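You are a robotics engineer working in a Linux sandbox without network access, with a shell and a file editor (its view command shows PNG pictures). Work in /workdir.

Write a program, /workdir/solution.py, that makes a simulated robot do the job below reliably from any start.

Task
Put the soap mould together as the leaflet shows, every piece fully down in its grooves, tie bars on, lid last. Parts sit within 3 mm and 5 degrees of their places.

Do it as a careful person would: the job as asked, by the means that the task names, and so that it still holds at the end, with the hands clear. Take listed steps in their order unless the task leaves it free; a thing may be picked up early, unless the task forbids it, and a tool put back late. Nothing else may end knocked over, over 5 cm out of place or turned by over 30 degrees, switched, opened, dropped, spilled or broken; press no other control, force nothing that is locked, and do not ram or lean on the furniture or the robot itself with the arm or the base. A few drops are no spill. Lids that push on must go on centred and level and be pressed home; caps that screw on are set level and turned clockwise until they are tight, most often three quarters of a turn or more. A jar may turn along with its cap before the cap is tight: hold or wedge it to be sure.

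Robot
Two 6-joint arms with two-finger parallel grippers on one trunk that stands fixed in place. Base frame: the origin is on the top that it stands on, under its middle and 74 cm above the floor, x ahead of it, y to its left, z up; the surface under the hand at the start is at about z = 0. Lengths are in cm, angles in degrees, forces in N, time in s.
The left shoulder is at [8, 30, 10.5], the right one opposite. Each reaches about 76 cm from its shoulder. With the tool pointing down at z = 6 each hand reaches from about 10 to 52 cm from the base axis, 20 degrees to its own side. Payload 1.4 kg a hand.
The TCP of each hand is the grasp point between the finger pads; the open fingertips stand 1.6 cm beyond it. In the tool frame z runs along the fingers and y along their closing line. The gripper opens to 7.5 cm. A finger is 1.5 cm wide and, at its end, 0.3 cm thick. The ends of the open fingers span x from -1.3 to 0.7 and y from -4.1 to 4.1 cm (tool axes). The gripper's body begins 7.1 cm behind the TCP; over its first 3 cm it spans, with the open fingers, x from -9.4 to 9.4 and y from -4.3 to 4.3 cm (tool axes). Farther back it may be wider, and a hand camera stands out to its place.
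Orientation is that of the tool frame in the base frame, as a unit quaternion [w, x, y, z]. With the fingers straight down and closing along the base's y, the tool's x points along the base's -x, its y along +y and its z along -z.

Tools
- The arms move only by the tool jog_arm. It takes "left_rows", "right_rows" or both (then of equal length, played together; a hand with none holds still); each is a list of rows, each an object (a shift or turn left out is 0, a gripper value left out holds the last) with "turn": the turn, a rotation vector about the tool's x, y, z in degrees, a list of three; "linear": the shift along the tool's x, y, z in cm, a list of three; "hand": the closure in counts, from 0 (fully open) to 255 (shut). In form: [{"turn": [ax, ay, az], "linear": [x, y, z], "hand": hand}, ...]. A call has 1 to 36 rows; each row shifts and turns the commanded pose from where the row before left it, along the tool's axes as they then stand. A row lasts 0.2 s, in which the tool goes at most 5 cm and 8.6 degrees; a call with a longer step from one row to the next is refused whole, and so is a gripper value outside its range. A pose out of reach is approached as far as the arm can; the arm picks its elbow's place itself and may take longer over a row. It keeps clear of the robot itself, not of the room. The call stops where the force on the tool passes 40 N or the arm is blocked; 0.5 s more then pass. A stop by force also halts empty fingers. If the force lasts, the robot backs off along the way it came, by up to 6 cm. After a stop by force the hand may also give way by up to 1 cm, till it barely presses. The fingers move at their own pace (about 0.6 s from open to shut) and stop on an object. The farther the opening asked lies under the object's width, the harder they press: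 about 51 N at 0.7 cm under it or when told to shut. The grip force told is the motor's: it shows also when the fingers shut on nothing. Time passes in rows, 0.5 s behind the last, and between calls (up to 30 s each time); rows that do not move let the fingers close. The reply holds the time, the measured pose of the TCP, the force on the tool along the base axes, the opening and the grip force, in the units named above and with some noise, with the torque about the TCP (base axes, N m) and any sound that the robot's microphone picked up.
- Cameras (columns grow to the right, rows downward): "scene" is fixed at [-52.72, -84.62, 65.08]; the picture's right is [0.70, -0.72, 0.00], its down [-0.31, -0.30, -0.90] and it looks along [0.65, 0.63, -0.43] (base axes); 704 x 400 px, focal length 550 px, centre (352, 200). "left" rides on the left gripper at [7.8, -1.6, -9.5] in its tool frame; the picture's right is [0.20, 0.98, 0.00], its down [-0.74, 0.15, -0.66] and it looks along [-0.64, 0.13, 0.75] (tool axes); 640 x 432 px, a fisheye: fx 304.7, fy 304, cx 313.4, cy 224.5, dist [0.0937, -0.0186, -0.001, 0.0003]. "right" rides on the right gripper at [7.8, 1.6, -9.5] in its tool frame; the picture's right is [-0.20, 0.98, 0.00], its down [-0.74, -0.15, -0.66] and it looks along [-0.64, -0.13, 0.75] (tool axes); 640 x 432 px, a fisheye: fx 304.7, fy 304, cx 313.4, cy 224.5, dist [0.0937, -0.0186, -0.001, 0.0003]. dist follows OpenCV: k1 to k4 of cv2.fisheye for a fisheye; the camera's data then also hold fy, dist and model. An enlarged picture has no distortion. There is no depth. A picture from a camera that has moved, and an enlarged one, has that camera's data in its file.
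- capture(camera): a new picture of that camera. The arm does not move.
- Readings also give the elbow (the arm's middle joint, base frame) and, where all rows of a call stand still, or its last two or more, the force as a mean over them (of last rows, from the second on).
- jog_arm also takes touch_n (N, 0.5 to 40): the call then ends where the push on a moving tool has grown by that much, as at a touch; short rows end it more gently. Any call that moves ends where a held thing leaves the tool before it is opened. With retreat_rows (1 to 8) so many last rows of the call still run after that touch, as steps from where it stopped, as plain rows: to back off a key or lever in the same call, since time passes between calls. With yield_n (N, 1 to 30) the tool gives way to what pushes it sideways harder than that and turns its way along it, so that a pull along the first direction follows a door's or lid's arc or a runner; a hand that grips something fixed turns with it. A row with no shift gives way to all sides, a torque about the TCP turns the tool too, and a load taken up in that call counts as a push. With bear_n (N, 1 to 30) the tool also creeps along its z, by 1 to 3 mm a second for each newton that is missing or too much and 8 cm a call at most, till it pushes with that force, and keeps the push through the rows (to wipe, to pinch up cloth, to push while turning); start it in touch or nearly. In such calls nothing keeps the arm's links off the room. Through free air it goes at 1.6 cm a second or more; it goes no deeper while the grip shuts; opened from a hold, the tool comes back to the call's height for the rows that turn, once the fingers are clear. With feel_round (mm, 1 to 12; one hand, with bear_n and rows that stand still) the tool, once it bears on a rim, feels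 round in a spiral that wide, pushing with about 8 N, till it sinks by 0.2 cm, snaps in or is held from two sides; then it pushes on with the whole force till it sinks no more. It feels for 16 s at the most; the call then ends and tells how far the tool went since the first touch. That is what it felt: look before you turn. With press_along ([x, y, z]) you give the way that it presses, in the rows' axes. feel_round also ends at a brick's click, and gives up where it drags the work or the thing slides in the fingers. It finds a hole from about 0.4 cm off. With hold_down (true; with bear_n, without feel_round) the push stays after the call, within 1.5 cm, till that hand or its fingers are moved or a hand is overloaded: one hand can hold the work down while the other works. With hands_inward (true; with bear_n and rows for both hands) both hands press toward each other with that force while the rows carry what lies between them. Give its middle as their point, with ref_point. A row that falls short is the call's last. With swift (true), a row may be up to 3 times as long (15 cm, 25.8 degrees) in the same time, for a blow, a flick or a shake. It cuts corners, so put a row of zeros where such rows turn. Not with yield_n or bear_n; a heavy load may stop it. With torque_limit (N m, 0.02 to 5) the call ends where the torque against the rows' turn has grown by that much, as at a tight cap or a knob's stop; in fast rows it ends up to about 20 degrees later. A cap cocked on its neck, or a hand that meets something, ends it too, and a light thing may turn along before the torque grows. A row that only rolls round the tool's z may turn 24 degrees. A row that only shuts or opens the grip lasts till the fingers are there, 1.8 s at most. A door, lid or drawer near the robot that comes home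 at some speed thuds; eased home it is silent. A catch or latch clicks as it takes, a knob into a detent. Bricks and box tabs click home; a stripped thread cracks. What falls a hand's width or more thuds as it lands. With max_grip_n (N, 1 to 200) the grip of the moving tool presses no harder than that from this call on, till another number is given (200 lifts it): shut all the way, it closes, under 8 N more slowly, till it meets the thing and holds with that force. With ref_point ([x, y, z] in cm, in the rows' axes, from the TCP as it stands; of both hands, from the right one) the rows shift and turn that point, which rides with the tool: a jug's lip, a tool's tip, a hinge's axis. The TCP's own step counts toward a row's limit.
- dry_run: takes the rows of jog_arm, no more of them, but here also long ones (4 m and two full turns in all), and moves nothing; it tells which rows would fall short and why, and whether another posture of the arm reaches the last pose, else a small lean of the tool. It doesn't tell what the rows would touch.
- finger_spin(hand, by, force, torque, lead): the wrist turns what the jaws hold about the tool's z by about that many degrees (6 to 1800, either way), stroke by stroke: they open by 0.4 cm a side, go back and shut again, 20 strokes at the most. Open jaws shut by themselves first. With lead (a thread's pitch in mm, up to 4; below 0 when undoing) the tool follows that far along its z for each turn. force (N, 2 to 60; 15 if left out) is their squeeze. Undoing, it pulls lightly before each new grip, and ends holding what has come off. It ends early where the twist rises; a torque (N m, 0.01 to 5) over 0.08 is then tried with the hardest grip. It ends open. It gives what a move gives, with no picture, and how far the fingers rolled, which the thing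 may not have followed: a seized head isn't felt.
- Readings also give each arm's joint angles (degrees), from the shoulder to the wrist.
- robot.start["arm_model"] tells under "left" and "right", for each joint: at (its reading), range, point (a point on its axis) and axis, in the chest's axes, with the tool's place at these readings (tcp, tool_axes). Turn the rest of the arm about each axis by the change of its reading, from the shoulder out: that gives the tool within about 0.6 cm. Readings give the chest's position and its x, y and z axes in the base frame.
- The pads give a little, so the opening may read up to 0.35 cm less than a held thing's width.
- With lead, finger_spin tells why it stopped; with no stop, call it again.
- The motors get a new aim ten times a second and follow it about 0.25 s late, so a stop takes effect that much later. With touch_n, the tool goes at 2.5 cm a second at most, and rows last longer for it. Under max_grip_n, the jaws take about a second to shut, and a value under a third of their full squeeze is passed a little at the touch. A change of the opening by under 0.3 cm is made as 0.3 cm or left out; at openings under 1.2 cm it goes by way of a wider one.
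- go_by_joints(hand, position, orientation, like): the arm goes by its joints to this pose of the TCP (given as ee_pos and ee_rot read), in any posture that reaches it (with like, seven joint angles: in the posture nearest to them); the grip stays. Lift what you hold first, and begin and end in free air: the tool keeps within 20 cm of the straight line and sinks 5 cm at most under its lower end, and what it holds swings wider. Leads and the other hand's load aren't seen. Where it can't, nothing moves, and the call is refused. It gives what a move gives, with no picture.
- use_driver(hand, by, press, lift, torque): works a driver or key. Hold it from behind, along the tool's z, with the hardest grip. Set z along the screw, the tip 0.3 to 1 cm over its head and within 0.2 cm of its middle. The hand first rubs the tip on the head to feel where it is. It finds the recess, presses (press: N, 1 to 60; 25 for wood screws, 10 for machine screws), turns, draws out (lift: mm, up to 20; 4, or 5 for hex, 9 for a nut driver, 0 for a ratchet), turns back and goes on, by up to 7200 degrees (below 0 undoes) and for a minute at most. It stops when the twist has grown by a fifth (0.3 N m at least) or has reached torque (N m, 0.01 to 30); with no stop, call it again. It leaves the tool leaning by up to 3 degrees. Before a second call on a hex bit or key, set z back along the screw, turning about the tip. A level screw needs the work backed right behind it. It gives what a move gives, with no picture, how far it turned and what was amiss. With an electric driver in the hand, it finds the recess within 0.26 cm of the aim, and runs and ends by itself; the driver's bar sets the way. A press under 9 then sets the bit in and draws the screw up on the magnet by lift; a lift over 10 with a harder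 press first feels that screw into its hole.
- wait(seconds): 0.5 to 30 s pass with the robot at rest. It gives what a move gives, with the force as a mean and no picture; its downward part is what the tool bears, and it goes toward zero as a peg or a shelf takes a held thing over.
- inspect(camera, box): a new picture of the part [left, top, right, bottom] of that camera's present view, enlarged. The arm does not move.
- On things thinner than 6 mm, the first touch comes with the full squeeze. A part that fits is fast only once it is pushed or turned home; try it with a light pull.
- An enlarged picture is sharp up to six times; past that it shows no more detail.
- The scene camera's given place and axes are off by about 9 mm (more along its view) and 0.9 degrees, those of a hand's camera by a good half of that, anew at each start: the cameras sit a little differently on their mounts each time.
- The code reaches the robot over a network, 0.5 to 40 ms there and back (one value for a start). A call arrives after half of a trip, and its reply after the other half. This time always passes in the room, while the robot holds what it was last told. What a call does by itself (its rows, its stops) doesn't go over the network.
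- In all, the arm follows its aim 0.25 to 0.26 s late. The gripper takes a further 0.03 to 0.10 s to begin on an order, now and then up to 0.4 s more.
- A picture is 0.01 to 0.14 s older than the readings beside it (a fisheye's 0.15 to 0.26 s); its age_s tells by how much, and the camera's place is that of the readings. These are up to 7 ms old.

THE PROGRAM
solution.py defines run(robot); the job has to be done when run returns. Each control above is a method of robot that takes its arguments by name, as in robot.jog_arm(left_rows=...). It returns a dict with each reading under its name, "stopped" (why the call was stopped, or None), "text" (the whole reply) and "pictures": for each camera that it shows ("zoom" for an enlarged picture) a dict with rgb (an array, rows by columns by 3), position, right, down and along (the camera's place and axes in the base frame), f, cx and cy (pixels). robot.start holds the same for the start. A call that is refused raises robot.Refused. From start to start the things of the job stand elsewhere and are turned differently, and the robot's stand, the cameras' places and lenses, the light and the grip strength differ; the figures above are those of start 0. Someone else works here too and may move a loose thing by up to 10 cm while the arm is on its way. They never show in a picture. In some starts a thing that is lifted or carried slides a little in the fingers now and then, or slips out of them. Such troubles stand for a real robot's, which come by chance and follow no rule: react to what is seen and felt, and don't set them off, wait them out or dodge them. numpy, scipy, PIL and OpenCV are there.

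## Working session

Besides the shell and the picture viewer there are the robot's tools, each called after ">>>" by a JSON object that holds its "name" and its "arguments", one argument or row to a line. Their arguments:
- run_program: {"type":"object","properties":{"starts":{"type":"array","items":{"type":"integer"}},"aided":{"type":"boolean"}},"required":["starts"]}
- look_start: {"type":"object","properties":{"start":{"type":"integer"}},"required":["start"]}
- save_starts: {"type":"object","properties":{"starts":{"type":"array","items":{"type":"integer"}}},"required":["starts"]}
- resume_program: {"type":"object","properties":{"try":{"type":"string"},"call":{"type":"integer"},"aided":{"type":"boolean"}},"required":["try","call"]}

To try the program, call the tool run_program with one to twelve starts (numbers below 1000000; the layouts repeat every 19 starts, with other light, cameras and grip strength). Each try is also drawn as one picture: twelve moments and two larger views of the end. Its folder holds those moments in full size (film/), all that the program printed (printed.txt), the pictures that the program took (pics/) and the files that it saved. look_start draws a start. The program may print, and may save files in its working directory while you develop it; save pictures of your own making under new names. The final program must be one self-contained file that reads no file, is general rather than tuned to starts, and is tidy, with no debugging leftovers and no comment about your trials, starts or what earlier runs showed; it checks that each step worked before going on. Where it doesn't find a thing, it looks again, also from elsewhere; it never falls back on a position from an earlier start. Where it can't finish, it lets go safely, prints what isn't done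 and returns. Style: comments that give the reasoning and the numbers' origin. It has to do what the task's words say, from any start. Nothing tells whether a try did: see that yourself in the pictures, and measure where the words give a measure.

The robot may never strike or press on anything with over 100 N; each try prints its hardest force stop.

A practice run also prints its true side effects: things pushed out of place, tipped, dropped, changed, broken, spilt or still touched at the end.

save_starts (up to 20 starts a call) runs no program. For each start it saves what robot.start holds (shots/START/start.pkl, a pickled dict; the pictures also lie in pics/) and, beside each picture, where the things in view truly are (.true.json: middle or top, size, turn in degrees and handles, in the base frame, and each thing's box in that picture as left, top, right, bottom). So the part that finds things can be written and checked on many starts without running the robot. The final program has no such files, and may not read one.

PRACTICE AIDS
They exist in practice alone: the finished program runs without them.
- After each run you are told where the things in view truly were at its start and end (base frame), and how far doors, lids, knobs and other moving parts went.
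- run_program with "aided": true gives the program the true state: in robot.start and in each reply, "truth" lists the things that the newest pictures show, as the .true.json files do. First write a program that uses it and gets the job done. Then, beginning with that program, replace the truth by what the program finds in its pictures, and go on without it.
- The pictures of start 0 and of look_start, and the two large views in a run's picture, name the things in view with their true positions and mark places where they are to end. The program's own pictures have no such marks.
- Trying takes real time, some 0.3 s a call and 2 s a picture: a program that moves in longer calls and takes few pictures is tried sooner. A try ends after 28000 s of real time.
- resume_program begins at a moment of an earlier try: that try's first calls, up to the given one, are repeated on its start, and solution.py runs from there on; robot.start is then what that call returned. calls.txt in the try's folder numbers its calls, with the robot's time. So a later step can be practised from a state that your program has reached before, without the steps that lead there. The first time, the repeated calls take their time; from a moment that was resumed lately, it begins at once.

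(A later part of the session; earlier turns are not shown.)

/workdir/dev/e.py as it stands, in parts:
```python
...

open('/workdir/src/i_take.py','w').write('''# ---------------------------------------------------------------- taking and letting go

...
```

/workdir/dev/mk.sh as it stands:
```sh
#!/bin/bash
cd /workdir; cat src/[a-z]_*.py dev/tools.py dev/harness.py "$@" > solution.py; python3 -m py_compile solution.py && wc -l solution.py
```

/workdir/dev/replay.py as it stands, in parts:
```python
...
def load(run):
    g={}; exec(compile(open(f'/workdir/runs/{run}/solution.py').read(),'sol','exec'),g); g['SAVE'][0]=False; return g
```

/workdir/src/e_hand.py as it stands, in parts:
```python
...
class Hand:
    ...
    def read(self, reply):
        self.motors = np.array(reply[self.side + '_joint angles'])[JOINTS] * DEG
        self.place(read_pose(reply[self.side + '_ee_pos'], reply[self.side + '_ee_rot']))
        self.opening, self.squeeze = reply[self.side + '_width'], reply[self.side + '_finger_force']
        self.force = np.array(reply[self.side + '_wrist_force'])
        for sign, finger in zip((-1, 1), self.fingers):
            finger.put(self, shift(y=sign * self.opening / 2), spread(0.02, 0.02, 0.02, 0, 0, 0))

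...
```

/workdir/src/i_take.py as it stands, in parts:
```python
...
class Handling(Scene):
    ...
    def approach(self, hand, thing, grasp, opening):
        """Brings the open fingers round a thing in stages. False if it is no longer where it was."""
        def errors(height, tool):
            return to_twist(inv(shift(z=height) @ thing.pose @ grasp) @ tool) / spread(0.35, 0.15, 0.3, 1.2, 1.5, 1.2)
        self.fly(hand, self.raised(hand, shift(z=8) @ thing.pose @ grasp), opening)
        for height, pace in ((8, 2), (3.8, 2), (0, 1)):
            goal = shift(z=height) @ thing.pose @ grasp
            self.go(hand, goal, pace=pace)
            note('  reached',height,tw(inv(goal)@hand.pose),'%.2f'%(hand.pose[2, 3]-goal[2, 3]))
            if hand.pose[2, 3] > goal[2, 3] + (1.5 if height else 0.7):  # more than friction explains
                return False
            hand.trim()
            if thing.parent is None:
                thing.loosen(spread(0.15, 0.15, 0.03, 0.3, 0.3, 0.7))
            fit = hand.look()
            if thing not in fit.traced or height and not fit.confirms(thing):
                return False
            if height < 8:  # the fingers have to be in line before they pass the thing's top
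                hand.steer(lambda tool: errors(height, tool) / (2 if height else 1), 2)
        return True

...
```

```bash
cd /workdir && cat src/j_job.py src/z_run.py dev/tools.py dev/harness.py
```

```text
# ---------------------------------------------------------------- the job

# Here the sides point away from the left shoulder and the cross pieces away from the right one.
# Lowering a part then moves only joints that don't shift it across its groove.
BEST_PLACE = shift(27, 6) @ turn(z=-32)
POLE_RADIUS = 5.0  # the foot of the robot's trunk
SIDE_GRASP = shift(z=5.8) @ aimed(18)


def plate_grasp(plate):
    """Leaning well, so that the camera sees both lower corners and the wrist reaches over the mould."""
    return shift(z=plate.shape.body[1, 2] - 1.6) @ aimed(33)


class Job(Handling):
    # ---- the base

    def base_room(self, place):
        """The least distance of the base in this place from other things, the trunk and the arms' feet."""
        outline = self.base.shape.points[::25] * [1, 1, 0]
        points = apply(place, np.vstack([outline + z * UP for z in (0.7, 2.0)]))
        feet = [(np.zeros(2), POLE_RADIUS), (self.left.points[0, :2], 9.0), (self.right.points[0, :2], 9.0)]
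        return min(self.world.room(points, self.base.family()), LEAFLET_X + 4 - points[:, 0].max(),
                   *[np.linalg.norm(points[:, :2] - middle, axis=1).min() - radius for middle, radius in feet])

    def workable(self, place):
        plates = [place @ shift(x, 0, z) @ turn(z=90) @ turn(y=slant) @ plate_grasp(self.ends[0])
                  for x in (-PIN_X, PIN_X) for z, slant in ((BASE_SIZE[2], 0), (MOULD_TOP + 2, 10), (SKY, 0))]
        sides = [place @ shift(0, y, z) @ turn(y=4) @ SIDE_GRASP for y in (-GROOVE_Y, GROOVE_Y) for z in (0, SKY + 1)]
        return self.right.reaches(*plates) and self.left.reaches(*sides)

    def choose_place(self):
        """The place nearest to the best one that the base can be slid to."""
        def cost(place):
            distance, angle = gap(place, BEST_PLACE)
            return distance + angle / 3
        now = upright(self.base.pose)
        if cost(now) < 4 and self.workable(now):
            return now
        places = [shift(x, y) @ BEST_PLACE @ turn(z=angle) for x in np.arange(-6, 7, 1.5) for y in np.arange(-9, 7, 1.5)
                  for angle in range(-24, 45, 4)]
        least = min(self.base_room(now), 2.0) - 0.3
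        for place in sorted(places, key=cost):
            if (self.base_room(place) > 2.5 and all(self.base_room(blend(now, place, k / 8)) > least for k in range(1, 8))
                    and self.workable(place)):
                return place
        return now

    def bring_base(self):
        """Slides the base, held by a rim, to where both arms work well on it."""
        base = self.base
        for _ in range(3):
            if abs(wrap(heading(base.pose) - heading(BEST_PLACE))) > 90:  # both its ends are alike
                base.put(None, base.pose @ HALF_TURN, spread(0.3, 0.3, 0.02, 0.1, 0.1, 1))
            goal = self.choose_place()
            if gap(base.pose, goal)[0] < 1.5 and gap(base.pose, goal)[1] < 4:
                break
            rim = (GROOVE_Y + (SIDE_SIZE[1] + PLAY) / 2 + BASE_SIZE[1] / 2) / 2
            ways = [(hand, shift(0, y, 3.2) @ flip @ aimed(0)) for hand in (self.left, self.right)
                    for y in (-rim, rim) for flip in (STILL, HALF_TURN)]

            def strain(way):
                solved = [way[0].solve(blend(base.pose, goal, share) @ way[1], margin=5) for share in (0, 0.5, 1)]
                return sum(1000 * miss for _, miss in solved) + max(abs(joints[5]) for joints, _ in solved)
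            hand, grasp = min(ways, key=strain)
            if self.approach(hand, base, grasp, 3.2):
                self.drag(hand, goal)
            else:
                self.find_again(hand, base)
            self.park(hand)
        if not self.workable(upright(base.pose)):
            raise Trouble('the base could not be brought within reach of both arms')

    def drag(self, hand, goal):
        """Friction holds the soft arm back by centimetres, so its command is led by what it lags."""
        base, lead = self.base, np.zeros(6)
        hand.grip(0)
        grasp = inv(base.pose) @ hand.pose
        for step in range(40 * (hand.opening > 1)):
            distance, angle = gap(base.pose, goal)
            if distance < 1 and angle < 2.5:
                break
            wanted = hand.solve(blend(base.pose, goal, 1 / max(distance / 1.5, angle / 4, 1)) @ grasp, hand.joints)[0]
            stopped = hand.send([hand.chain(joints + lead)[0] for joints in ((hand.joints + wanted) / 2, wanted)], rest=0)
            lead = 0.95 * (lead + 0.7 * (wanted - hand.joints))
            base.put(None, upright(hand.pose @ inv(grasp)), spread(0.5, 0.5, 0.03, 0.3, 0.3, 3))
            if stopped or hand.opening < 1:
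                break
            if step % 3 == 2:
                hand.look()
                grasp = upright(inv(base.pose) @ hand.pose @ inv(grasp)) @ grasp
        hand.relax()
        hand.grip(3.2)
        self.go(hand, shift(z=8) @ hand.pose)
        base.loosen(spread(0.5, 0.5, 0, 0, 0, 3))
        if not hand.look().confirms(base):
            self.find_again(hand, base)

    # ---- the pieces

    def across(self, x, z):
        """The seat of a cross piece: between the tops of the two sides as they now stand."""
        near, far = sorted((apply(side.pose, (x * np.sign(side.local[0, 0]), 0, SIDE_SIZE[2])) for side in self.sides),
                           key=lambda point: apply(inv(self.base.pose), point)[1])
        return shift(*(near + far)[:2] / 2, z) @ turn(z=np.arctan2(*(far - near)[1::-1]) / DEG)

    def sits(self, hand, part, place):
        """Whether a part that was let go has its place on the base. One picture may mistake a height
        for a distance, so where it says no, the hand looks from two more places."""
        left, here = inv(self.base.pose) @ part.pose, hand.pose
        for aside in (0, 5, -5):
            if aside:
                self.fly(hand, self.raised(hand, here @ shift(y=aside)))
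            part.put(self.base, place, spread(0.15, 0.1, 0.05, 1, 0.3, 0.7))
            fit = self.look_at_mould(hand)
            self.reconsider(self.watcher or hand, fit.pictures[0], part, [left, shift(z=1) @ place], spread(0.3, 0.15, 0.5, 1.5, 3, 1))
            distance, angle = gap(place, part.local)
            if fit.confirms(part) and distance < 0.4 and angle < 3.5 and standoff(part, inv(place) @ part.local) < 0.25:
                return True
        return False

    def fit(self, hand, part, take, spare, seat, half, enter):
        """Takes a part, puts it in and makes sure that it sits right, or else does it again."""
        for attempt in range(5):
            try:
                if not hand.held:
                    take()
                seating = Seating(self, hand, seat, half, attempt)
                if not enter(seating):
                    raise Jam(f'the {part.name} would not go in')
                # A part that sticks is let go all the same: pulling it would bring the mould up with it.
                seating.down()
            except Jam as jam:
                print('Trying again:', jam)
                self.rise(hand)
                continue
            except Slip as slip:
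                print('Trying again:', slip)
                self.park(self.other(hand))
                self.find_again(hand, part)
                continue
            place = inv(self.base.pose) @ seat() @ seating.flip
            self.release(hand, spare)
            if self.sits(hand, part, place):
                return
            print(f'Trying again: the {part.name} does not sit right')
        raise Trouble(f'the {part.name} could not be put in')

    def fit_side(self, side):
        # Its slots have to face the middle, so the way that they face now decides its groove.
        y = GROOVE_Y * np.sign(side.pose[0, 0])
        self.fit(self.left, side, partial(self.take_thin, self.left, side, SIDE_GRASP, 2.2), 2.2,
                 lambda: self.base.pose @ shift(0, y, GROOVE_FLOOR), SIDE_SIZE[0] / 2, seat_side)

    def fit_plate(self, plate, x):
        self.fit(self.right, plate, partial(self.take_thin, self.right, plate, plate_grasp(plate), 1.8), 1.8,
                 partial(self.across, x, BASE_SIZE[2]), END_SIZE[0] / 2, seat_plate)

    def tie_grasp(self, tie, x):
        """A grasp for a bar as it lies, or None. Far out the wrist has to roll towards the arm.
        Near its own foot it can't lean ahead, and then may not reach over the mould."""
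        top = self.top(tie)

        def grasps(alongs, leans):
            return [top @ flip @ shift(along, 0, -0.6) @ turn(x=roll) @ shift(z=z) @ aimed(lean)
                    for roll in (0, 8, -8, 16, -16) for along in alongs for z in (1.2, 1.6)
                    for lean in leans for flip in (STILL, HALF_TURN)]
        grasp = self.best_grasp(self.right, tie, grasps((0, -1.5, 1.5, -3, 3), (20, 14, 28)), 1.6, self.tie_places(x))
        if grasp is None:
            grasp = self.best_grasp(self.right, tie, grasps((0, 2.5, -2.5, 4.5, -4.5), (10, 0, -8)), 1.6)
        return grasp

    def tie_places(self, x):
        return [self.across(x, MOULD_TOP) @ flip for flip in (STILL, HALF_TURN)]

    def take_tie(self, tie, x):
        """A bar that comes up on edge, or in a grasp that won't do, is laid on the rack and taken again."""
        hand = self.right
        for _ in range(3):
            self.take(hand, tie, lambda: self.pinch(hand, tie, self.tie_grasp(tie, x), 1.6))
            if not by_edges(tie) and self.delivers(hand, inv(tie.local), self.tie_places(x)):
                return
            # Let go 50 degrees over, a bar on edge is well past the 34 at which it balances.
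            lie = pose(nearest_rotation(np.rint(inv(upright(tie.pose)) @ tie.pose)[:3, :3]))
            rolls = (50, -50) if by_edges(tie) else (0,)
            self.put_back(hand, [flip @ turn(x=roll) @ lie for roll in rolls for flip in (STILL, HALF_TURN)])
            self.rise(hand)
            self.find_again(hand, tie)
        raise Trouble('the tie bar could not be taken flat')

    def fit_tie(self, x):
        self.seek(self.right, self.ties, [self.outlook(self.right, -12)])
        # One bar may lie in the way of the fingers for the other.
        tie = min((tie for tie in self.ties if tie.parent is not self.base),
                  key=lambda tie: not tie.known or self.tie_grasp(tie, x) is None)
        self.fit(self.right, tie, partial(self.take_tie, tie, x), 2.0, partial(self.across, x, MOULD_TOP), GROOVE_Y, seat_tie)

    def fit_lid(self):
        # Held crosswise, the lid leaves the camera a view of both tie bars. The fingertips go down to 3 mm over it.
        grasps = [flip @ turn(z=angle) @ shift(z=3.45) @ aimed(lean) for lean in (15, 25)
                  for angle in (-70, -50, -30, -10, 10, 30, 50, 70) for flip in (STILL, HALF_TURN)]

        def seat():
            return self.base.pose @ shift(z=MOULD_TOP - PLUG_SIZE[2])

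        def seize():
            grasp = self.best_grasp(self.left, self.lid, grasps, 3.0, [seat(), seat() @ HALF_TURN])
            if grasp is None:
                raise Trouble('the lid lies where the hand cannot take it')
            return self.pinch(self.left, self.lid, grasp, 3.0)
        self.fit(self.left, self.lid, partial(self.take, self.left, self.lid, seize), 3.0, seat, LID_SIZE[0] / 2, seat_lid)

    def steps(self):
        """The leaflet's steps in their order, each with its name."""
        slots = [-END_X, END_X, *SLOT_PITCH * np.arange(-2, 3)]
        return [('finding the parts', self.survey), ('placing the base', self.bring_base),
                *[('side', partial(self.fit_side, side)) for side in self.sides],
                ('clearing the left hand', partial(self.park, self.left)),
                *[(plate.name, partial(self.fit_plate, plate, x)) for plate, x in zip(self.ends + self.dividers, slots)],
                *[('tie bar', partial(self.fit_tie, x)) for x in (-PIN_X, PIN_X)],
                ('clearing the right hand', partial(self.park, self.right)),
                ('lid', self.fit_lid),
                *[(f'clearing the {hand.side} hand', partial(self.park, hand)) for hand in (self.left, self.right)]]

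    def let_go(self, hand):
        """Puts down what the hand holds, and takes it out of the way."""
        hand.relax()
        if hand.held:
            self.put_back(hand)
        hand.grip(min(hand.opening + 1, FULL_OPENING))
        self.park(hand)


def run(robot):
    job = Job(robot)
    steps = job.steps()
    for k, (name, step) in enumerate(steps):
        try:
            step()
        except (Trouble, robot.Refused) as trouble:
            print(f'Stopped, because {trouble}. Not done:', ', '.join(name for name, _ in steps[k:]))
            break
    else:
        print('The soap mould is put together.')
        return
    for hand in (job.left, job.right):
        try:
            job.let_go(hand)
        except (Trouble, robot.Refused) as trouble:
            print(f'The {hand.side} hand could not be cleared, because {trouble}.')
np.set_printoptions(precision=2,suppress=True,linewidth=200)
def overlay(fit,i=0,scale=2):
    e=fit.edges[i]; miss,w=fit.found[i]
    im=cv2.resize(np.ascontiguousarray(e.picture.rgb[...,::-1]),None,fx=scale,fy=scale,interpolation=cv2.INTER_CUBIC)
    px=e.picture.project(e.in_camera(*fit.poses())[0])
    for p,m,ww in zip(px,miss,w):
        c=(0,255,0) if ww>0.12 else (0,0,255)
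        cv2.circle(im,tuple(np.round(((p+.5)*scale-.5)*16).astype(int).tolist()),16+(scale>1.5)*4,c,-1,cv2.LINE_AA,4)
    return im
def truth_pose(o):
    n=o['name']; yaw=o['yaw']+(90 if n in('divider','end board','tie bar') or 'board' in n else 0)
    return shift(o['centre'][0],o['centre'][1],o['foot_top_z'][0])@turn(z=yaw)
def tw(T):
    t=to_twist(T); t[3:]/=DEG; return t
SHAPES={'soap mould base':base_shape(),'grooved side':side_shape(),'mould lid':lid_shape(),'end board':plain(END_SIZE,'beech'),'divider':plain(DIVIDER_SIZE,'white',bevel=.06),'tie bar':plain(TIE_SIZE,'red',bevel=.08),'soap mould dividers board':rack_shape(),'soap mould sides board':stand_shape()}
def snapshot(job):
    w=job.world; nodes=[None,job.left,job.right,job.left.camera,job.right.camera]+w.things
    ix=lambda t:[i for i,n in enumerate(nodes) if n is t][0]
    return dict(state=w.state.copy(),cover=w.cover.copy(),things=[(ix(t.parent),t.rest) for t in nodes[3:]],
      hands=[dict({k:np.copy(getattr(h,k)) for k in('reading','command','joints','motors','load','lead','trail','force')},opening=h.opening,gripped=h.gripped,width=h.width,held=ix(h.held)) for h in nodes[1:3]])
def restore(job,S):
    w=job.world; nodes=[None,job.left,job.right,job.left.camera,job.right.camera]+w.things
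    w.state=S['state'].copy(); w.cover=S['cover'].copy()
    for t,(p,r) in zip(nodes[3:],S['things']): t.parent,t.rest=nodes[p],r
    for h,d in zip(nodes[1:3],S['hands']):
        for k,v in d.items(): setattr(h,k,nodes[v] if k=='held' else np.copy(v) if isinstance(v,np.ndarray) else v)

# ======== dev harness
import pickle,time,traceback
LOG=[]; SAVE=[True]; NOTE=[]; ROB=[None]
def note(*a): NOTE.append(' '.join(str(x) for x in a))
class Rec:
    def __init__(s,robot): s.r=robot; s.start=robot.start; s.Refused=robot.Refused; LOG.append(('start',{},robot.start)); s.truth=robot.start.get('truth'); s.n=0
    def __getattr__(s,n):
        def f(**k):
            if s.n>=CAP[0]: raise Cap()
            r=getattr(s.r,n)(**k); s.n+=1
            if 'truth' in r and n=='capture': s.truth=r['truth']
            if r.get('stopped'): print('STOPPED',s.n,r['stopped']); note('STOPPED',s.n,r['text'])
            LOG.append((n,k,{a:b for a,b in r.items() if a!='pictures'}|({'pictures':{c:{a:b for a,b in p.items() if a!='rgb'} for c,p in r['pictures'].items()}} if 'pictures' in r else {}))); return r
        return f
def wrapm(cls,name):
    def d(g):
        old=getattr(cls,name); setattr(cls,name,lambda self,*a,**k: g(old,self,*a,**k))
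    return d
@wrapm(Hand,'look')
def _(old,self,*a,**k):
    before=self.camera.pose; fit=old(self,*a,**k); n=self.robot.n
    drop=[t.name for t in self.world.known() if t not in fit.traced and t.paint!='grip']
    note('     look',n,self.side,'%.2f %d'%fit.support(),'inn',tw(inv(before)@self.camera.pose),'chi %.1f'%np.linalg.norm(fit.step),drop or '')
    if SAVE[0]:
        ims=[overlay(fit,0,1.48)[:639]]+[cv2.resize(overlay(fit,i,1),(639,639)) for i in range(1,len(fit.edges))]
        cv2.imwrite('o%03d.jpg'%n,np.hstack(ims),[1,80])
    return fit
def show(s,tag):
    T=s.now(); h=s.hand
    note(' ',h.robot.n,tag,'far',s.at(s.far)-s.far,'near',s.at(s.near)-s.near,'roll %.1f'%np.degrees(T[2,1]),'F',h.force,'tilt',np.array([np.degrees(t.local[2,1]) for t in s.job.sides]).round(1))
@wrapm(Seating,'look')
def _(old,s,*a,**k):
    if s.seen is s.hand.command: return
    p=s.at(s.far)[1],s.at(s.near)[1]; old(s,*a,**k); show(s,'look (%.2f %.2f)'%p); NOTE[-1]+=' '+truth_note(s.job,s.part)
@wrapm(Seating,'move')
def _(old,s,*a,**k): old(s,*a,**k); show(s,'move')
PECK=[]
@wrapm(Seating,'sinks')
def _(old,s,*a,**k):
    b=s.now(); r=old(s,*a,**k); PECK.append('+' if r else '-'); note('  trial',r,'depth %.2f'%(a[1]-s.at(a[0])[2])); return r
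@wrapm(Hand,'hop')
def _(old,h,j,moved=JOINT_SETS[-1]):
    b=h.joints.copy(); r=old(h,j,moved); note('       hop',h.robot.n,moved,((j-b)/DEG).round(2),'miss',((h.joints-j)/DEG).round(2)); return r
@wrapm(Job,'look_in_hand')
def _(old,s,hand,*a,**k):
    b=hand.held.local; r=old(s,hand,*a,**k); d=tw(inv(b)@hand.held.local).round(3)
    if np.abs(d).max()>0: note('     inhand',d,'w',hand.opening)
    if np.abs(d[:3]).max()>.35 or np.abs(d[3:]).max()>3: print('SLID',hand.robot.n,hand.held.name,d)
    return r
SNAP={}; JOB=[None]
@wrapm(Job,'__init__')
def _(old,s,*a,**k): old(s,*a,**k); JOB[0]=s
@wrapm(Hand,'capture')
def _(old,h,*a,**k):
    p=old(h,*a,**k); SNAP[h.robot.n]=snapshot(JOB[0]); return p
def truth_note(job,part):
    tr=ROB[0].truth
    if not tr: return ''
    for o in tr:
        if o['name']=='soap mould base': TB[0]=o
    nm={'side':'grooved side','lid':'mould lid'}.get(part.name,part.name); c=apply(part.pose,(part.shape.bounds[0]+part.shape.bounds[1])/2)
    os_=[o for o in tr if o['name']==nm]
    if not os_ or not TB[0]: return ''
    o=min(os_,key=lambda o:np.linalg.norm(o['centre']-c)); B=truth_pose(TB[0])
    if abs(wrap(heading(B)-heading(job.base.pose)))>90: B=B@turn(z=180)
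    return 'ERR %s tilt %s/%.0f'%(apply(inv(job.base.pose),c)-apply(inv(B),o['centre']),o['tilt'],np.degrees(np.arccos(min(1,part.pose[2,2]))))
TB=[None]
@wrapm(Hand,'grip')
def _(old,h,*a,**k): old(h,*a,**k); note('  grip',h.robot.n,a,h.opening,h.squeeze)
@wrapm(Job,'approach')
def _(old,s,hand,thing,grasp,*a,**k):
    r=old(s,hand,thing,grasp,*a,**k); note('  approach',hand.robot.n,thing.name,r,tw(inv(thing.pose@grasp)@hand.pose),'grasp',grasp[:3,3],round(heading(grasp))); return r
@wrapm(Job,'find_again')
def _(old,s,hand,thing,*a,**k): print('FIND',hand.robot.n,thing.name); note('FIND',hand.robot.n,thing.name); return old(s,hand,thing,*a,**k)
for _n in('nudge','put_back','erect','pinch_edges','pass_over'):
    def _w(old,s,hand,*a,_n=_n,**k): print(_n.upper(),hand.robot.n); note('FIND',hand.robot.n,_n); return old(s,hand,*a,**k)
    wrapm(Job,_n)(_w)
@wrapm(Job,'measure')
def _(old,s,hand,part):
    b=part.pose; r=old(s,hand,part); note('  measure',hand.robot.n,part.name,r,tw(inv(b)@part.pose),part.pose[:3,3],round(heading(part.pose)),part.pose[2,:3]); return r
@wrapm(Job,'sits')
def _(old,s,hand,part,place):
    r=old(s,hand,part,place); note('  sits',hand.robot.n,r,tw(inv(place)@part.local),truth_note(s,part)); return r
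_disc=discover
def discover(hand,picture,thing,*a,**k):
    r=_disc(hand,picture,thing,*a,**k); note('  discover',hand.robot.n,thing.name,r,*((thing.pose[:3,3],round(heading(thing.pose)),thing.pose[2,:3]) if r else ())); return r
_steps=Job.steps; SUM=[]
def steps(job): return list(steps2(job))
def steps2(job):
    for name,step in _steps(job):
        def f(name=name,step=step):
            note('=====',name,ROB[0].n); PECK.clear(); n=ROB[0].n
            try: return step()
            except Trouble: note(traceback.format_exc()); raise
            finally:
                if PECK: SUM.append('%s%s'%(name[0],''.join(PECK)+str(ROB[0].n-n)))
                if name=='placing the base': SUM.append('B(%.0f,%.0f,%.0f)'%(*job.base.pose[:2,3],heading(job.base.pose)))
                note('  placed',[(t.name[0],*tw(inv(t.rest)@t.local).round(2).tolist()) for t in job.base.family()[1:]][-1:])
        yield name,f
Job.steps=steps
_run=run
CAP=[1500]
class Cap(BaseException): pass
def run(robot):
    ROB[0]=Rec(robot)
    try: _run(ROB[0])
    except (Exception,Cap): print(ROB[0].n,''.join(traceback.format_exc().splitlines(True)[-4:])); note(traceback.format_exc())
    finally: print(' '.join(SUM)); pickle.dump(LOG,open('log.pkl','wb')); pickle.dump(SNAP,open('snaps.pkl','wb')); open('note.txt','w').write('\n'.join(NOTE))
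```

```bash
cd /workdir && python3 - <<'E'
import re
p='src/i_take.py'; s=open(p).read()
s=s.replace("(1.5 if height else 0.7):  # more than friction explains","(1.5 if height else 1.0):  # more than friction explains")
open(p,'w').write(s)
E
dev/mk.sh
```

```text
2148 solution.py
```

>>> {"name": "run_program", "arguments": {
  "starts": [9,11,13,14,16,17],
  "aided": true
}}

```text
start 9: the program ran to its end; ended at 742 s after 574 calls; force stops 0; side effects: none; picture: runs/027_start9/film.png
truly, at the start (base frame, cm): soap mould base middle [25.7, 0.8, 1.3], turned 14.0 degrees; grooved side middle [37.4, 43.2, 6.0], turned -2.0 degrees; grooved side middle [37.2, 37.7, 6.0], turned 178.0 degrees; mould lid middle [36.5, 25.1, 3.4], turned 178.0 degrees; end board middle [50.5, -31.5, 4.4], turned 0.0 degrees; end board middle [45.9, -31.5, 4.4], turned 0.0 degrees; divider middle [41.3, -31.5, 4.2], turned 0.0 degrees; divider middle [36.7, -31.5, 4.2], turned 0.0 degrees; divider middle [32.1, -31.5, 4.2], turned 0.0 degrees; divider middle [27.5, -31.5, 4.2], turned 0.0 degrees; divider middle [22.9, -31.5, 4.2], turned 0.0 degrees; tie bar middle [28.6, -47.0, 2.2], turned -80.0 degrees; tie bar middle [53.3, -47.5, 2.2], turned 89.0 degrees; soap mould sides board middle [37.0, 33.2, 1.5], turned -92.0 degrees; soap mould dividers board middle [36.5, -36.5, 1.5], turned -90.0 degrees; leaflet middle [64.3, -2.7, 13.3], turned -89.0 degrees
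truly, at the end (base frame, cm): soap mould base middle [27.7, 3.7, 1.3], turned -32.0 degrees; grooved side middle [30.4, 7.9, 5.8], turned -32.0 degrees; grooved side middle [25.1, -0.5, 5.8], turned 148.0 degrees; mould lid middle [27.8, 3.7, 10.2], turned 148.0 degrees; tie bar middle [14.7, 11.8, 9.4], turned -32.0 degrees; tie bar middle [40.7, -4.3, 9.4], turned 148.0 degrees; soap mould sides board middle [37.0, 33.2, 1.5], turned -92.0 degrees; soap mould dividers board middle [36.5, -36.5, 1.5], turned -90.0 degrees
FIND 418 tie bar
FIND 465 tie bar
FIND 479 tie bar
The soap mould is put together.
B(28,4,-32) s+32 s+31 e++41 e++53 d++35 d++32 d++42 d++41 d++54 t+42 t+65

start 11: the program ran to its end; ended at 643 s after 498 calls; force stops 0; side effects: none; picture: runs/027_start11/film.png
truly, at the start (base frame, cm): soap mould base middle [31.8, 2.3, 1.3], turned 163.0 degrees; grooved side middle [33.7, 51.5, 6.0], turned 5.0 degrees; grooved side middle [34.2, 46.0, 6.0], turned -175.0 degrees; mould lid middle [38.1, 27.2, 3.0], turned 178.0 degrees; end board middle [50.5, -21.5, 4.4], turned 0.0 degrees; end board middle [45.9, -21.5, 4.4], turned 0.0 degrees; divider middle [41.3, -21.5, 4.2], turned 0.0 degrees; divider middle [36.7, -21.5, 4.2], turned 0.0 degrees; divider middle [32.1, -21.5, 4.2], turned 0.0 degrees; divider middle [27.5, -21.5, 4.2], turned 0.0 degrees; divider middle [22.9, -21.5, 4.2], turned 0.0 degrees; tie bar middle [43.7, -31.0, 2.2], turned -78.0 degrees; tie bar middle [37.3, -36.8, 2.2], turned -88.0 degrees; soap mould dividers board middle [36.5, -26.5, 1.5], turned -90.0 degrees; soap mould sides board middle [34.5, 41.5, 1.5], turned -85.0 degrees; leaflet middle [64.5, 7.0, 13.3], turned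 -90.0 degrees
truly, at the end (base frame, cm): soap mould base middle [28.7, 5.9, 1.3], turned 146.0 degrees; grooved side middle [31.5, 10.0, 5.8], turned -34.0 degrees; grooved side middle [25.9, 1.8, 5.8], turned 146.0 degrees; mould lid middle [28.7, 6.0, 10.2], turned 146.0 degrees; end board middle [39.9, -1.7, 5.6], turned -35.0 degrees; divider middle [36.1, 1.0, 5.4], turned -35.0 degrees; tie bar middle [41.4, -2.6, 9.4], turned -35.0 degrees; tie bar middle [16.1, 14.5, 9.4], turned -35.0 degrees; soap mould sides board middle [34.5, 41.5, 1.5], turned -85.0 degrees; soap mould dividers board middle [36.5, -26.5, 1.5], turned -90.0 degrees
FIND 471 base
The soap mould is put together.
B(28,5,-35) s+31 s+26 e++31 e++35 d++33 d++52 d++52 d++50 d++33 t+33 t+33

start 13: the program ran to its end; ended at 704 s after 563 calls; force stops 0; side effects: none; picture: runs/027_start13/film.png
truly, at the start (base frame, cm): soap mould base middle [28.6, 4.9, 1.3], turned 177.0 degrees; grooved side middle [35.6, 51.1, 6.0], turned -4.0 degrees; grooved side middle [35.2, 45.6, 6.0], turned 176.0 degrees; mould lid middle [35.5, 26.5, 3.2], turned -156.0 degrees; end board middle [52.3, -22.3, 4.4], turned -1.0 degrees; end board middle [47.7, -22.2, 4.4], turned -1.0 degrees; divider middle [43.1, -22.1, 4.2], turned -1.0 degrees; divider middle [38.5, -22.0, 4.2], turned -1.0 degrees; divider middle [33.9, -21.8, 4.2], turned -1.0 degrees; divider middle [29.3, -21.7, 4.2], turned -1.0 degrees; divider middle [24.7, -21.6, 4.2], turned -1.0 degrees; tie bar middle [34.5, -38.1, 2.2], turned 102.0 degrees; tie bar middle [50.4, -30.6, 2.2], turned 94.0 degrees; soap mould dividers board middle [38.1, -26.9, 1.5], turned -91.0 degrees; soap mould sides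 board middle [34.9, 41.1, 1.5], turned -94.0 degrees; leaflet middle [64.5, 7.0, 13.3], turned -90.0 degrees
truly, at the end (base frame, cm): soap mould base middle [27.0, 3.2, 1.3], turned 154.0 degrees; grooved side middle [29.2, 7.7, 5.8], turned -26.0 degrees; grooved side middle [24.8, -1.2, 5.8], turned 154.0 degrees; mould lid middle [27.0, 3.1, 10.2], turned 154.0 degrees; tie bar middle [13.3, 9.9, 9.4], turned 153.0 degrees; tie bar middle [40.7, -3.5, 9.4], turned 153.0 degrees; soap mould sides board middle [34.9, 41.1, 1.5], turned -94.0 degrees; soap mould dividers board middle [38.1, -26.9, 1.5], turned -91.0 degrees
The soap mould is put together.
B(26,3,-26) s+31 s+49 e++33 e++44 d++49 d++49 d++33 d++46 d++31 t+43 t+40

start 14: the program ran to its end; ended at 839 s after 674 calls; force stops 0; side effects: none; picture: runs/027_start14/film.png
truly, at the start (base frame, cm): soap mould base middle [27.3, 7.2, 1.3], turned 15.0 degrees; grooved side middle [35.1, 52.9, 6.0], turned -2.0 degrees; grooved side middle [34.9, 47.4, 6.0], turned 178.0 degrees; mould lid middle [34.6, 37.1, 3.4], turned -2.0 degrees; end board middle [50.5, -21.5, 4.4], turned 0.0 degrees; end board middle [45.9, -21.5, 4.4], turned 0.0 degrees; divider middle [41.3, -21.5, 4.2], turned 0.0 degrees; divider middle [36.7, -21.5, 4.2], turned 0.0 degrees; divider middle [32.1, -21.5, 4.2], turned 0.0 degrees; divider middle [27.5, -21.5, 4.2], turned 0.0 degrees; divider middle [22.9, -21.5, 4.2], turned 0.0 degrees; tie bar middle [22.7, -36.7, 2.2], turned 121.0 degrees; tie bar middle [51.0, -37.3, 2.2], turned 153.0 degrees; soap mould dividers board middle [36.5, -26.5, 1.5], turned -90.0 degrees; soap mould sides board middle [34.8, 42.9, 1.5], turned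 -92.0 degrees; leaflet middle [64.5, 7.0, 13.3], turned -90.0 degrees
truly, at the end (base frame, cm): soap mould base middle [29.4, 5.7, 1.3], turned -31.0 degrees; grooved side middle [32.0, 9.9, 5.8], turned -31.0 degrees; grooved side middle [26.8, 1.4, 5.8], turned 149.0 degrees; mould lid middle [29.5, 5.5, 10.2], turned -31.0 degrees; tie bar middle [16.3, 13.6, 9.4], turned 148.0 degrees; tie bar middle [42.5, -2.3, 9.4], turned 148.0 degrees; soap mould sides board middle [34.8, 42.9, 1.5], turned -92.0 degrees; soap mould dividers board middle [36.5, -26.5, 1.5], turned -90.0 degrees
SLID 101 side [ 0.1   0.02 -0.41  0.38 -0.55 -0.06]
STOPPED 166 stopped in row 6 (right hand): the held thing left the tool; the commanded pose is now the measured one
Trying again: the end board slipped out
FIND 167 end board
PINCH_EDGES 174
PASS_OVER 187
PASS_OVER 200
FIND 589 lid
The soap mould is put together.
B(28,6,-31) s+41 s+31 e++37 e-++106 d++34 d++50 d++54 d++58 d++46 t+35 t+41

start 16: the program ran to its end; ended at 701 s after 554 calls; force stops 0; side effects: none; picture: runs/027_start16/film.png
truly, at the start (base frame, cm): soap mould base middle [27.0, 6.6, 1.3], turned -7.0 degrees; grooved side middle [32.8, 44.8, 6.0], turned 10.0 degrees; grooved side middle [33.8, 39.4, 6.0], turned -170.0 degrees; mould lid middle [35.6, 29.2, 3.4], turned 10.0 degrees; end board middle [51.8, -32.9, 4.4], turned -2.0 degrees; end board middle [47.2, -32.8, 4.4], turned -2.0 degrees; divider middle [42.6, -32.7, 4.2], turned -2.0 degrees; divider middle [38.0, -32.5, 4.2], turned -2.0 degrees; divider middle [33.4, -32.4, 4.2], turned -2.0 degrees; divider middle [28.8, -32.3, 4.2], turned -2.0 degrees; divider middle [24.2, -32.2, 4.2], turned -2.0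 degrees; tie bar middle [23.9, -42.2, 2.2], turned 110.0 degrees; tie bar middle [50.5, -45.4, 2.2], turned 5.0 degrees; soap mould sides board middle [34.6, 34.9, 1.5], turned -80.0 degrees; soap mould dividers board middle [37.7, -37.5, 1.5], turned -92.0 degrees; leaflet middle [64.5, -3.0, 13.3], turned -90.0 degrees
truly, at the end (base frame, cm): soap mould base middle [26.7, 2.4, 1.3], turned -30.0 degrees; grooved side middle [29.3, 6.7, 5.8], turned -30.0 degrees; grooved side middle [24.1, -1.8, 5.8], turned 150.0 degrees; mould lid middle [26.7, 2.4, 10.2], turned -30.0 degrees; tie bar middle [13.5, 10.1, 9.4], turned 149.0 degrees; tie bar middle [39.9, -5.3, 9.4], turned 149.0 degrees; soap mould sides board middle [34.6, 34.9, 1.5], turned -80.0 degrees; soap mould dividers board middle [37.7, -37.5, 1.5], turned -92.0 degrees
SLID 206 divider [-0.4   0.02 -1.08  0.31  6.14  0.12]
SLID 286 divider [-0.25  0.01 -0.34  0.17  3.39  0.1 ]
The soap mould is put together.
B(27,2,-31) s+38 s+43 e++39 e++34 d++46 d++30 d++45 d++46 d++40 t+47 t+32

start 17: the program ran to its end; ended at 761 s after 621 calls; force stops 0; side effects: none; picture: runs/027_start17/film.png
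truly, at the start (base frame, cm): soap mould base middle [26.6, 11.2, 1.3], turned 170.0 degrees; grooved side middle [34.2, 57.7, 6.0], turned 4.0 degrees; grooved side middle [34.6, 52.2, 6.0], turned -176.0 degrees; mould lid middle [35.3, 41.9, 3.4], turned 4.0 degrees; end board middle [48.1, -19.6, 4.4], turned -3.0 degrees; end board middle [43.6, -19.3, 4.4], turned -3.0 degrees; divider middle [39.0, -19.1, 4.2], turned -3.0 degrees; divider middle [34.4, -18.8, 4.2], turned -3.0 degrees; divider middle [29.8, -18.6, 4.2], turned -3.0 degrees; divider middle [25.2, -18.4, 4.2], turned -3.0 degrees; divider middle [20.6, -18.1, 4.2], turned -3.0 degrees; tie bar middle [18.9, -31.8, 2.2], turned -36.0 degrees; tie bar middle [47.4, -31.3, 2.2], turned -135.0 degrees; soap mould dividers board middle [33.9, -23.8, 1.5], turned -93.0 degrees; soap mould sides board middle [34.9, 47.7, 1.5], turned -86.0 degrees; leaflet middle [59.5, 12.0, 13.3], turned -90.0 degrees
truly, at the end (base frame, cm): soap mould base middle [27.6, 6.8, 1.3], turned 148.0 degrees; grooved side middle [30.2, 11.0, 5.8], turned -32.0 degrees; grooved side middle [24.9, 2.6, 5.8], turned 148.0 degrees; mould lid middle [27.5, 6.8, 10.2], turned -32.0 degrees; tie bar middle [40.5, -1.3, 9.4], turned -32.0 degrees; tie bar middle [14.5, 14.9, 9.4], turned -33.0 degrees; soap mould dividers board middle [33.8, -24.2, 1.5], turned -94.0 degrees; soap mould sides board middle [34.9, 47.7, 1.5], turned -86.0 degrees
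SLID 224 divider [ 0.19 -0.01 -0.49 -0.03 -2.75 -0.14]
SLID 228 divider [ 0.18  0.02 -0.17 -0.32 -3.61  0.14]
SLID 483 tie bar [-0.17  0.15  0.42  0.02 -0.2   0.12]
FIND 493 tie bar
FIND 504 tie bar
The soap mould is put together.
B(27,6,-33) s+37 s+36 e++47 e++52 d++43 d++66 d++47 d++37 d++47 t+40 t+65
```

View /workdir/runs/027_start14/film.png

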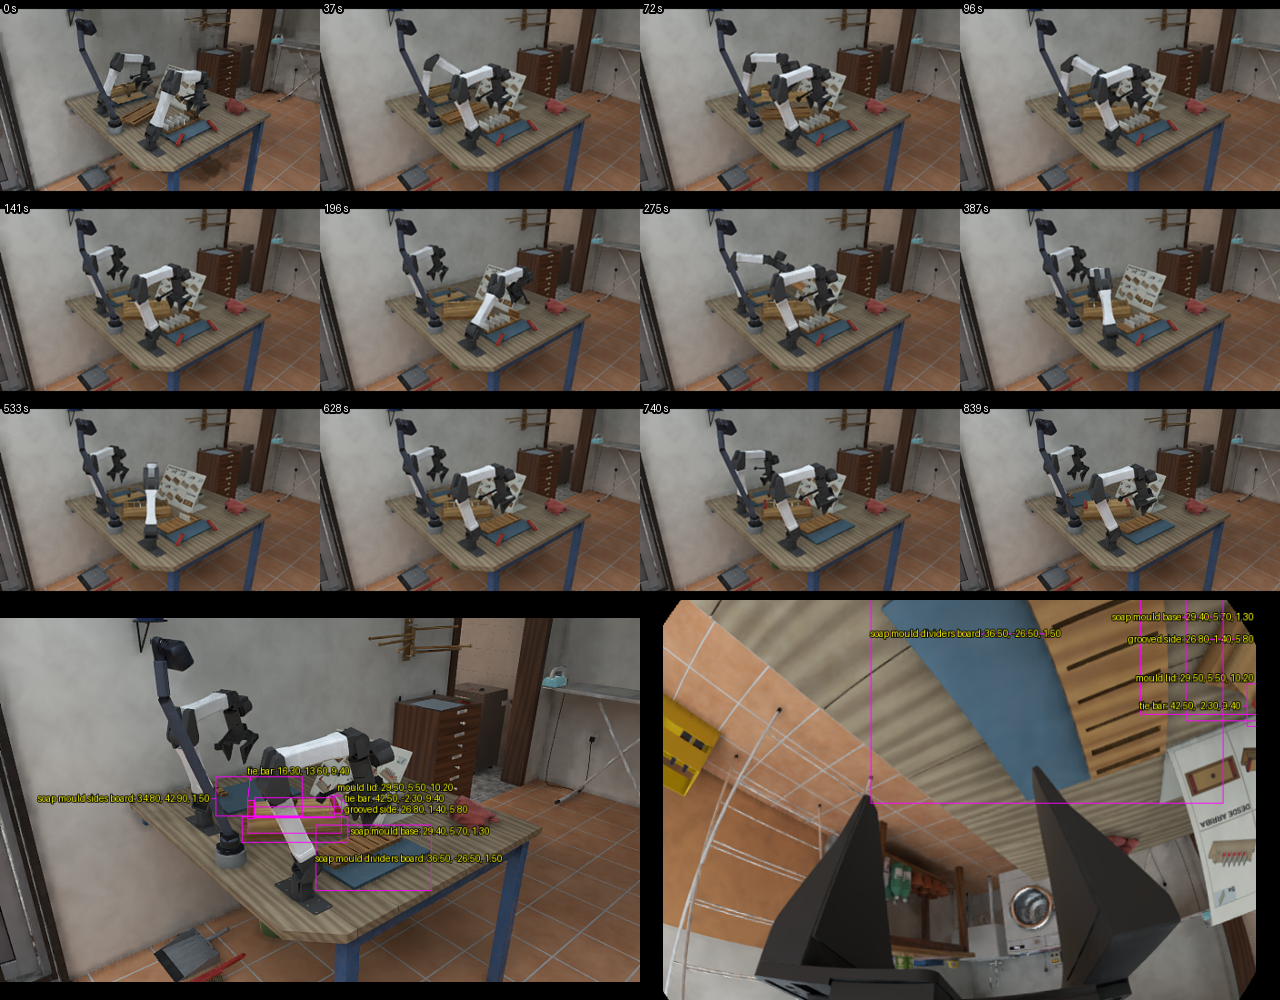

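```bash
cd /workdir && mkdir -p old/v027 && cp src/* old/v027/ && cat dev/notes.py dev/mm.py dev/lib.py && python3 dev/notes.py 027_start14 150 235 | cut -c1-200
```

```text
import sys,re,pickle,numpy as np
run=sys.argv[1]; lo,hi=int(sys.argv[2]),int(sys.argv[3]); pat=sys.argv[4] if len(sys.argv)>4 else r'look \(|move|trial|====|grip|inhand|approach|FIND|STOP'
L=pickle.load(open(f'/workdir/runs/{run}/log.pkl','rb')); base={}; b=None
for i,(n,a,r) in enumerate(L):
    for o in r.get('truth',[]) if n=='capture' else []:
        if o['name']=='soap mould base': b=(*o['centre'][:2],o['yaw'])
    base[i]=b
n=0
for line in open(f'/workdir/runs/{run}/note.txt'):
    m=re.match(r'\s*(?:look|grip|approach|FIND|=====[a-z ]*|discover)?\s*(\d+) ',line.rstrip()+' ')
    if m and 'trial' not in line: n=int(m.group(1))
    if lo<=n<=hi and re.search(pat,line):
        s=re.sub(r'\s+',' ',line.strip()).replace('[ ','[').replace(' ]',']').replace('0.','.') if False else re.sub(r'(?<![\d])0\.','.',re.sub(r'\s+',' ',line.strip()).replace('[ ','[').replace(' ]',']'))
        print(s+(' B%s'%(base[n],) if 'look (' in line and base.get(n) else ''))
import sys,cv2,numpy as np,glob
cols=int(sys.argv[1]); sc=float(sys.argv[2]); ims=[]
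for a in sys.argv[3:]:
    run,n=a.split(':'); raw=n.endswith('r'); n=int(n.rstrip('r'))
    if raw:
        sys.path.insert(0,'/workdir/dev'); from replay import Replay
        R=Replay(run); im=list(R.reply(n)['pictures'].values())[0]['rgb'][...,::-1]; im=cv2.resize(np.ascontiguousarray(im),None,fx=1.48,fy=1.48)
    else: im=cv2.imread(f'/workdir/runs/{run}/o{n:03d}.jpg')
    im=cv2.resize(im,None,fx=sc,fy=sc,interpolation=cv2.INTER_AREA); cv2.putText(im,a,(5,20),0,.6,(255,255,0),2); ims.append(im)
h=max(i.shape[0] for i in ims); w=max(i.shape[1] for i in ims); L=[]
for i in ims:
    c=np.zeros((h,w,3),np.uint8); c[:i.shape[0],:i.shape[1]]=i; L.append(c)
while len(L)%cols: L.append(np.zeros((h,w,3),np.uint8))
cv2.imwrite('/workdir/pics/m.png',np.vstack([np.hstack(L[r:r+cols]) for r in range(0,len(L),cols)]))
import glob,pickle,sys,os,json,time
for f in sorted(glob.glob('/workdir/src/[a-y]_*.py')): exec(compile(open(f).read(),f,'exec'))
exec(open('/workdir/dev/tools.py').read())
def montage(ims,cols,out='/workdir/pics/m.png'):
    h=max(i.shape[0] for i in ims); w=max(i.shape[1] for i in ims); L=[]
    for i in ims:
        c=np.zeros((h,w,3),np.uint8); c[:i.shape[0],:i.shape[1]]=i; L.append(c)
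    while len(L)%cols: L.append(np.zeros((h,w,3),np.uint8))
    cv2.imwrite(out,np.vstack([np.hstack(L[r:r+cols]) for r in range(0,len(L),cols)]))
class Fake:
    def __init__(s,start): s.start=start
sys.path.insert(0,'/workdir/dev')
from replay import Replay
def opened(run):
    R=Replay(run); job=Job(Fake(R.start)); S=pickle.load(open(R.dir+'/snaps.pkl','rb'))
    def at(n):
        restore(job,S[n]); side=R.L[n][1]['camera']; return getattr(job,side),Picture(R.reply(n)['pictures'][side])
    return R,job,S,at
def scatter(panels,cols,w=420,h=320,out='/workdir/pics/m.png'):
    ims=[]
    for title,x,y,c,lim in panels:
        im=np.full((h,w,3),255,np.uint8); x=np.asarray(x,float); y=np.asarray(y,float)
        x0,x1,y0,y1=lim if lim else (x.min(),x.max()+1e-9,y.min(),y.max()+1e-9)
        X=lambda v:int((v-x0)/(x1-x0)*(w-40)+35); Y=lambda v:int(h-20-(v-y0)/(y1-y0)*(h-40))
        for v in np.linspace(x0,x1,5): cv2.line(im,(X(v),20),(X(v),h-20),(215,215,215)); cv2.putText(im,'%.3g'%v,(X(v)-12,h-6),0,.35,(0,0,0))
        for v in np.linspace(y0,y1,5): cv2.line(im,(35,Y(v)),(w,Y(v)),(215,215,215)); cv2.putText(im,'%.3g'%v,(0,Y(v)+3),0,.35,(0,0,0))
        C=[(200,0,0),(0,0,220),(0,150,0),(150,150,150),(200,0,200),(0,160,200)]
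        for a,b,k in zip(x,y,c if c is not None else [0]*len(x)):
            if np.isfinite(a+b): cv2.circle(im,(X(np.clip(a,x0,x1)),Y(np.clip(b,y0,y1))),1,C[int(k)%6],-1)
        cv2.putText(im,title,(40,14),0,.45,(0,0,0)); ims.append(im)
    montage(ims,cols,out)
150 move far [.01 .03 .86] near [.01 .01 .99] roll .2 F [.4 .9 -.3] tilt [.9 -3.2]
151 move far [.09 .08 -.03] near [.09 .06 -.02] roll .2 F [.2 .4 2.9] tilt [.9 -3.2]
grip 153 (2.71,) 2.7 .0
===== end board 155
approach 163 end board True [.07 -.08 -.06 .1 -.15 -.04] grasp [. . 4.4] 180
grip 164 (0,) .91 56.1
STOPPED 166 clock: 204.8
FIND 167 end board
FIND 174 pinch_edges
approach 182 end board True [.13 -.07 -.12 -.38 .41 -.36] grasp [2.22 -1.49 3.] -10
grip 184 (0,) 5.85 55.5
FIND 187 pass_over
grip 195 (0,) .91 55.6
grip 197 (7.5,) 7.45 .0
FIND 200 pass_over
grip 208 (0,) .91 56.5
grip 210 (3.91,) 3.91 .1
221 look (.01 -.04) far [.06 .03 6.34] near [.19 -.04 7.96] roll .9 F [.3 -.6 -.3] tilt [-.2 .6] ERR [-.06 .12 -.05] tilt 171/10 B(29.4, 5.7, -31.0)
222 move far [.99 -.07 5.68] near [1.09 -.12 7.02] roll .4 F [1.5 -.1 3.2] tilt [-.2 .6]
223 look (-.07 -.12) far [.8 -.14 5.76] near [.89 -.19 7.05] roll .6 F [1.5 -.1 3.2] tilt [-. -3.3] ERR [.02 .14 -.08] tilt 173/8 B(29.4, 5.7, -31.0)
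trial False depth .14
226 look (.09 .07) far [.22 .12 6.58] near [.37 .1 8.24] roll .0 F [.5 .8 1.1] tilt [-. .4] ERR [.03 .14 -.09] tilt 171/10 B(29.4, 5.7, -31.0)
232 look (.11 .15) far [.04 .15 6.29] near [.21 .19 8.06] roll .2 F [.8 1.6 1.] tilt [-. .7] ERR [.01 .13 -.03] tilt 170/11 B(29.4, 5.7, -31.0)
235 look (.04 .09) far [.05 .13 6.31] near [.21 .17 8.06] roll .2 F [2. 2.2 1.4] tilt [-.2 .7] ERR [.03 .12 -.12] tilt 170/11 B(29.4, 5.7, -31.0)
```

```bash
cd /workdir && cat > dev/fin.py <<'E'
# last true pose of each piece relative to the base
import sys,pickle,numpy as np
for run in sys.argv[1:]:
    L=pickle.load(open(f'/workdir/runs/{run}/log.pkl','rb')); last={}
    for i,(n,a,r) in enumerate(L):
        tr=r.get('truth') if n=='capture' else None
        if not tr: continue
        b=[o for o in tr if o['name']=='soap mould base']
        if not b: continue
        b=b[0]; y=np.radians((b['yaw']+90+30)%180-90-30); c,s=np.cos(y),np.sin(y)
        for o in tr:
            if o['name'] in('divider','end board','tie bar','grooved side','mould lid'):
                d=np.array(o['centre'])-b['centre']; p=(c*d[0]+s*d[1],-s*d[0]+c*d[1])
                if abs(p[0])<17 and abs(p[1])<6.5 and o['centre'][2]<10.6:
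                    key=(o['name'][0],int(round(p[1]/4.9)) if o['name'][0]=='g' else int(round(p[0]/4.45)))
                    last[key]=(i,p,o['centre'][2],o['tilt'])
    print(run,' '.join('%s%d:%.1f%s'%(k[0],k[1],v[2],'' if min(v[3],180-v[3])<2 else '/%d'%v[3]) for k,v in sorted(last.items())))
E
python3 dev/fin.py $(ls runs | grep 027_); python3 dev/notes.py 027_start9 405 505 'discover|approach|FIND|measure|====|grip|reached' | cut -c1-200
```

```text
027_start11 d-2:5.4 d-1:5.4 d0:5.4 d1:5.4 d2:5.4 e-3:5.6 e3:5.6 g-1:5.8 g1:5.8 m0:10.2 t-3:9.4 t3:9.4
027_start13 d-2:5.4 d-1:5.4 d0:5.4 d1:5.4 d2:5.4 e-3:5.6 e3:5.6 g-1:5.8 g1:5.8 m0:10.2 t-3:9.4 t3:9.4
027_start14 d-2:5.4 d-1:5.4 d0:5.4 d1:5.4 d2:5.4 e-3:5.6 e3:5.6 g-1:5.8 g1:5.8 m0:10.2 t-3:9.4 t3:9.4
027_start16 d-2:5.4 d-1:5.4 d0:5.4 d1:5.4 d2:5.4 e-3:5.6 e3:5.6 g-1:5.8 g1:5.8 m0:10.2 t-3:9.4 t3:9.4
027_start17 d-2:5.4 d-1:5.4 d0:5.4 d1:5.4 d2:5.4 e-3:5.6 e3:5.6 g-1:5.8 g1:5.8 m0:10.2 t-3:9.4 t3:9.4
027_start9 d-2:5.4 d-1:5.4 d0:5.4 d1:5.4 d2:5.4 e-3:5.6 e3:5.6 g-1:5.8 g1:5.8 m0:10.2 t-3:9.4 t3:9.4
grip 407 (2.11,) 2.11 .0
===== tie bar 409
discover 412 tie bar True [29.3 -47.49 1.38] 10 [-. . 1.]
discover 412 tie bar True [53.98 -47.68 1.36] -1 [-.01 . 1.]
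measure 418 tie bar False [.09 -.11 -.38 1.58 -4.09 1.88] [29.43 -47.58 1.] 12 [.07 .03 1.]
FIND 418 tie bar
discover 419 tie bar True [29.34 -47.44 1.46] 10 [. -.01 1.]
measure 425 tie bar True [-.07 -.02 -.04 -.01 -.85 .28] [29.28 -47.47 1.41] 11 [.01 -.01 1.]
reached 8 [-.18 -.03 .06 -.52 .4 .] .01
reached 3.8 [-.15 .03 -.26 -.01 -.59 -.39] .30
reached 0 [-.05 . -.22 .52 -.32 -.37] .22
approach 432 tie bar True [-.02 -.02 -.24 .43 -.14 -.22] grasp [. . 2.1] 180
grip 433 (0,) 2.11 54.5
grip 449 (4.1,) 4.1 .1
===== tie bar 451
measure 459 tie bar True [.06 -.01 .02 -.08 -.38 .03] [54.07 -47.65 1.43] -1 [. -. 1.]
reached 8 [-.02 .01 .09 .63 .54 -.06] -.07
reached 3.8 [.19 -.19 -.03 .23 -.14 .42] -.06
reached 0 [-.68 -.18 -1.17 .33 -1.54 .24] 1.35
approach 465 tie bar False [-.68 -.18 -1.17 .33 -1.54 .24] grasp [. . 2.1] 180
FIND 465 tie bar
discover 466 tie bar True [54.05 -47.66 1.43] -1 [-. -.01 1.]
measure 473 tie bar True [.04 -.02 .03 -.07 -.32 .] [54.09 -47.68 1.46] -1 [. -.01 1.]
reached 8 [-.09 -.18 -.28 .44 .2 -.06] .29
reached 3.8 [.33 .02 .36 -.04 .25 .36] -.47
reached 0 [-1. -.05 -1.22 .34 -1.67 .04] 1.54
approach 479 tie bar False [-1. -.05 -1.22 .34 -1.67 .04] grasp [. . 2.1] 180
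FIND 479 tie bar
discover 480 tie bar True [54.05 -47.68 1.44] -1 [. -.01 1.]
measure 487 tie bar True [.06 .02 -.01 .33 -.23 .38] [54.11 -47.66 1.43] -1 [. -. 1.]
reached 8 [.08 -.13 -.12 .39 .44 .25] .07
reached 3.8 [-.14 -.05 -.08 .05 -.3 .06] .14
reached 0 [-.31 -.02 -.71 .35 -1.03 .08] .77
approach 496 tie bar True [-.04 -.02 .09 -.08 -.41 .12] grasp [. . 2.1] 180
grip 497 (0,) 2.11 53.9
```

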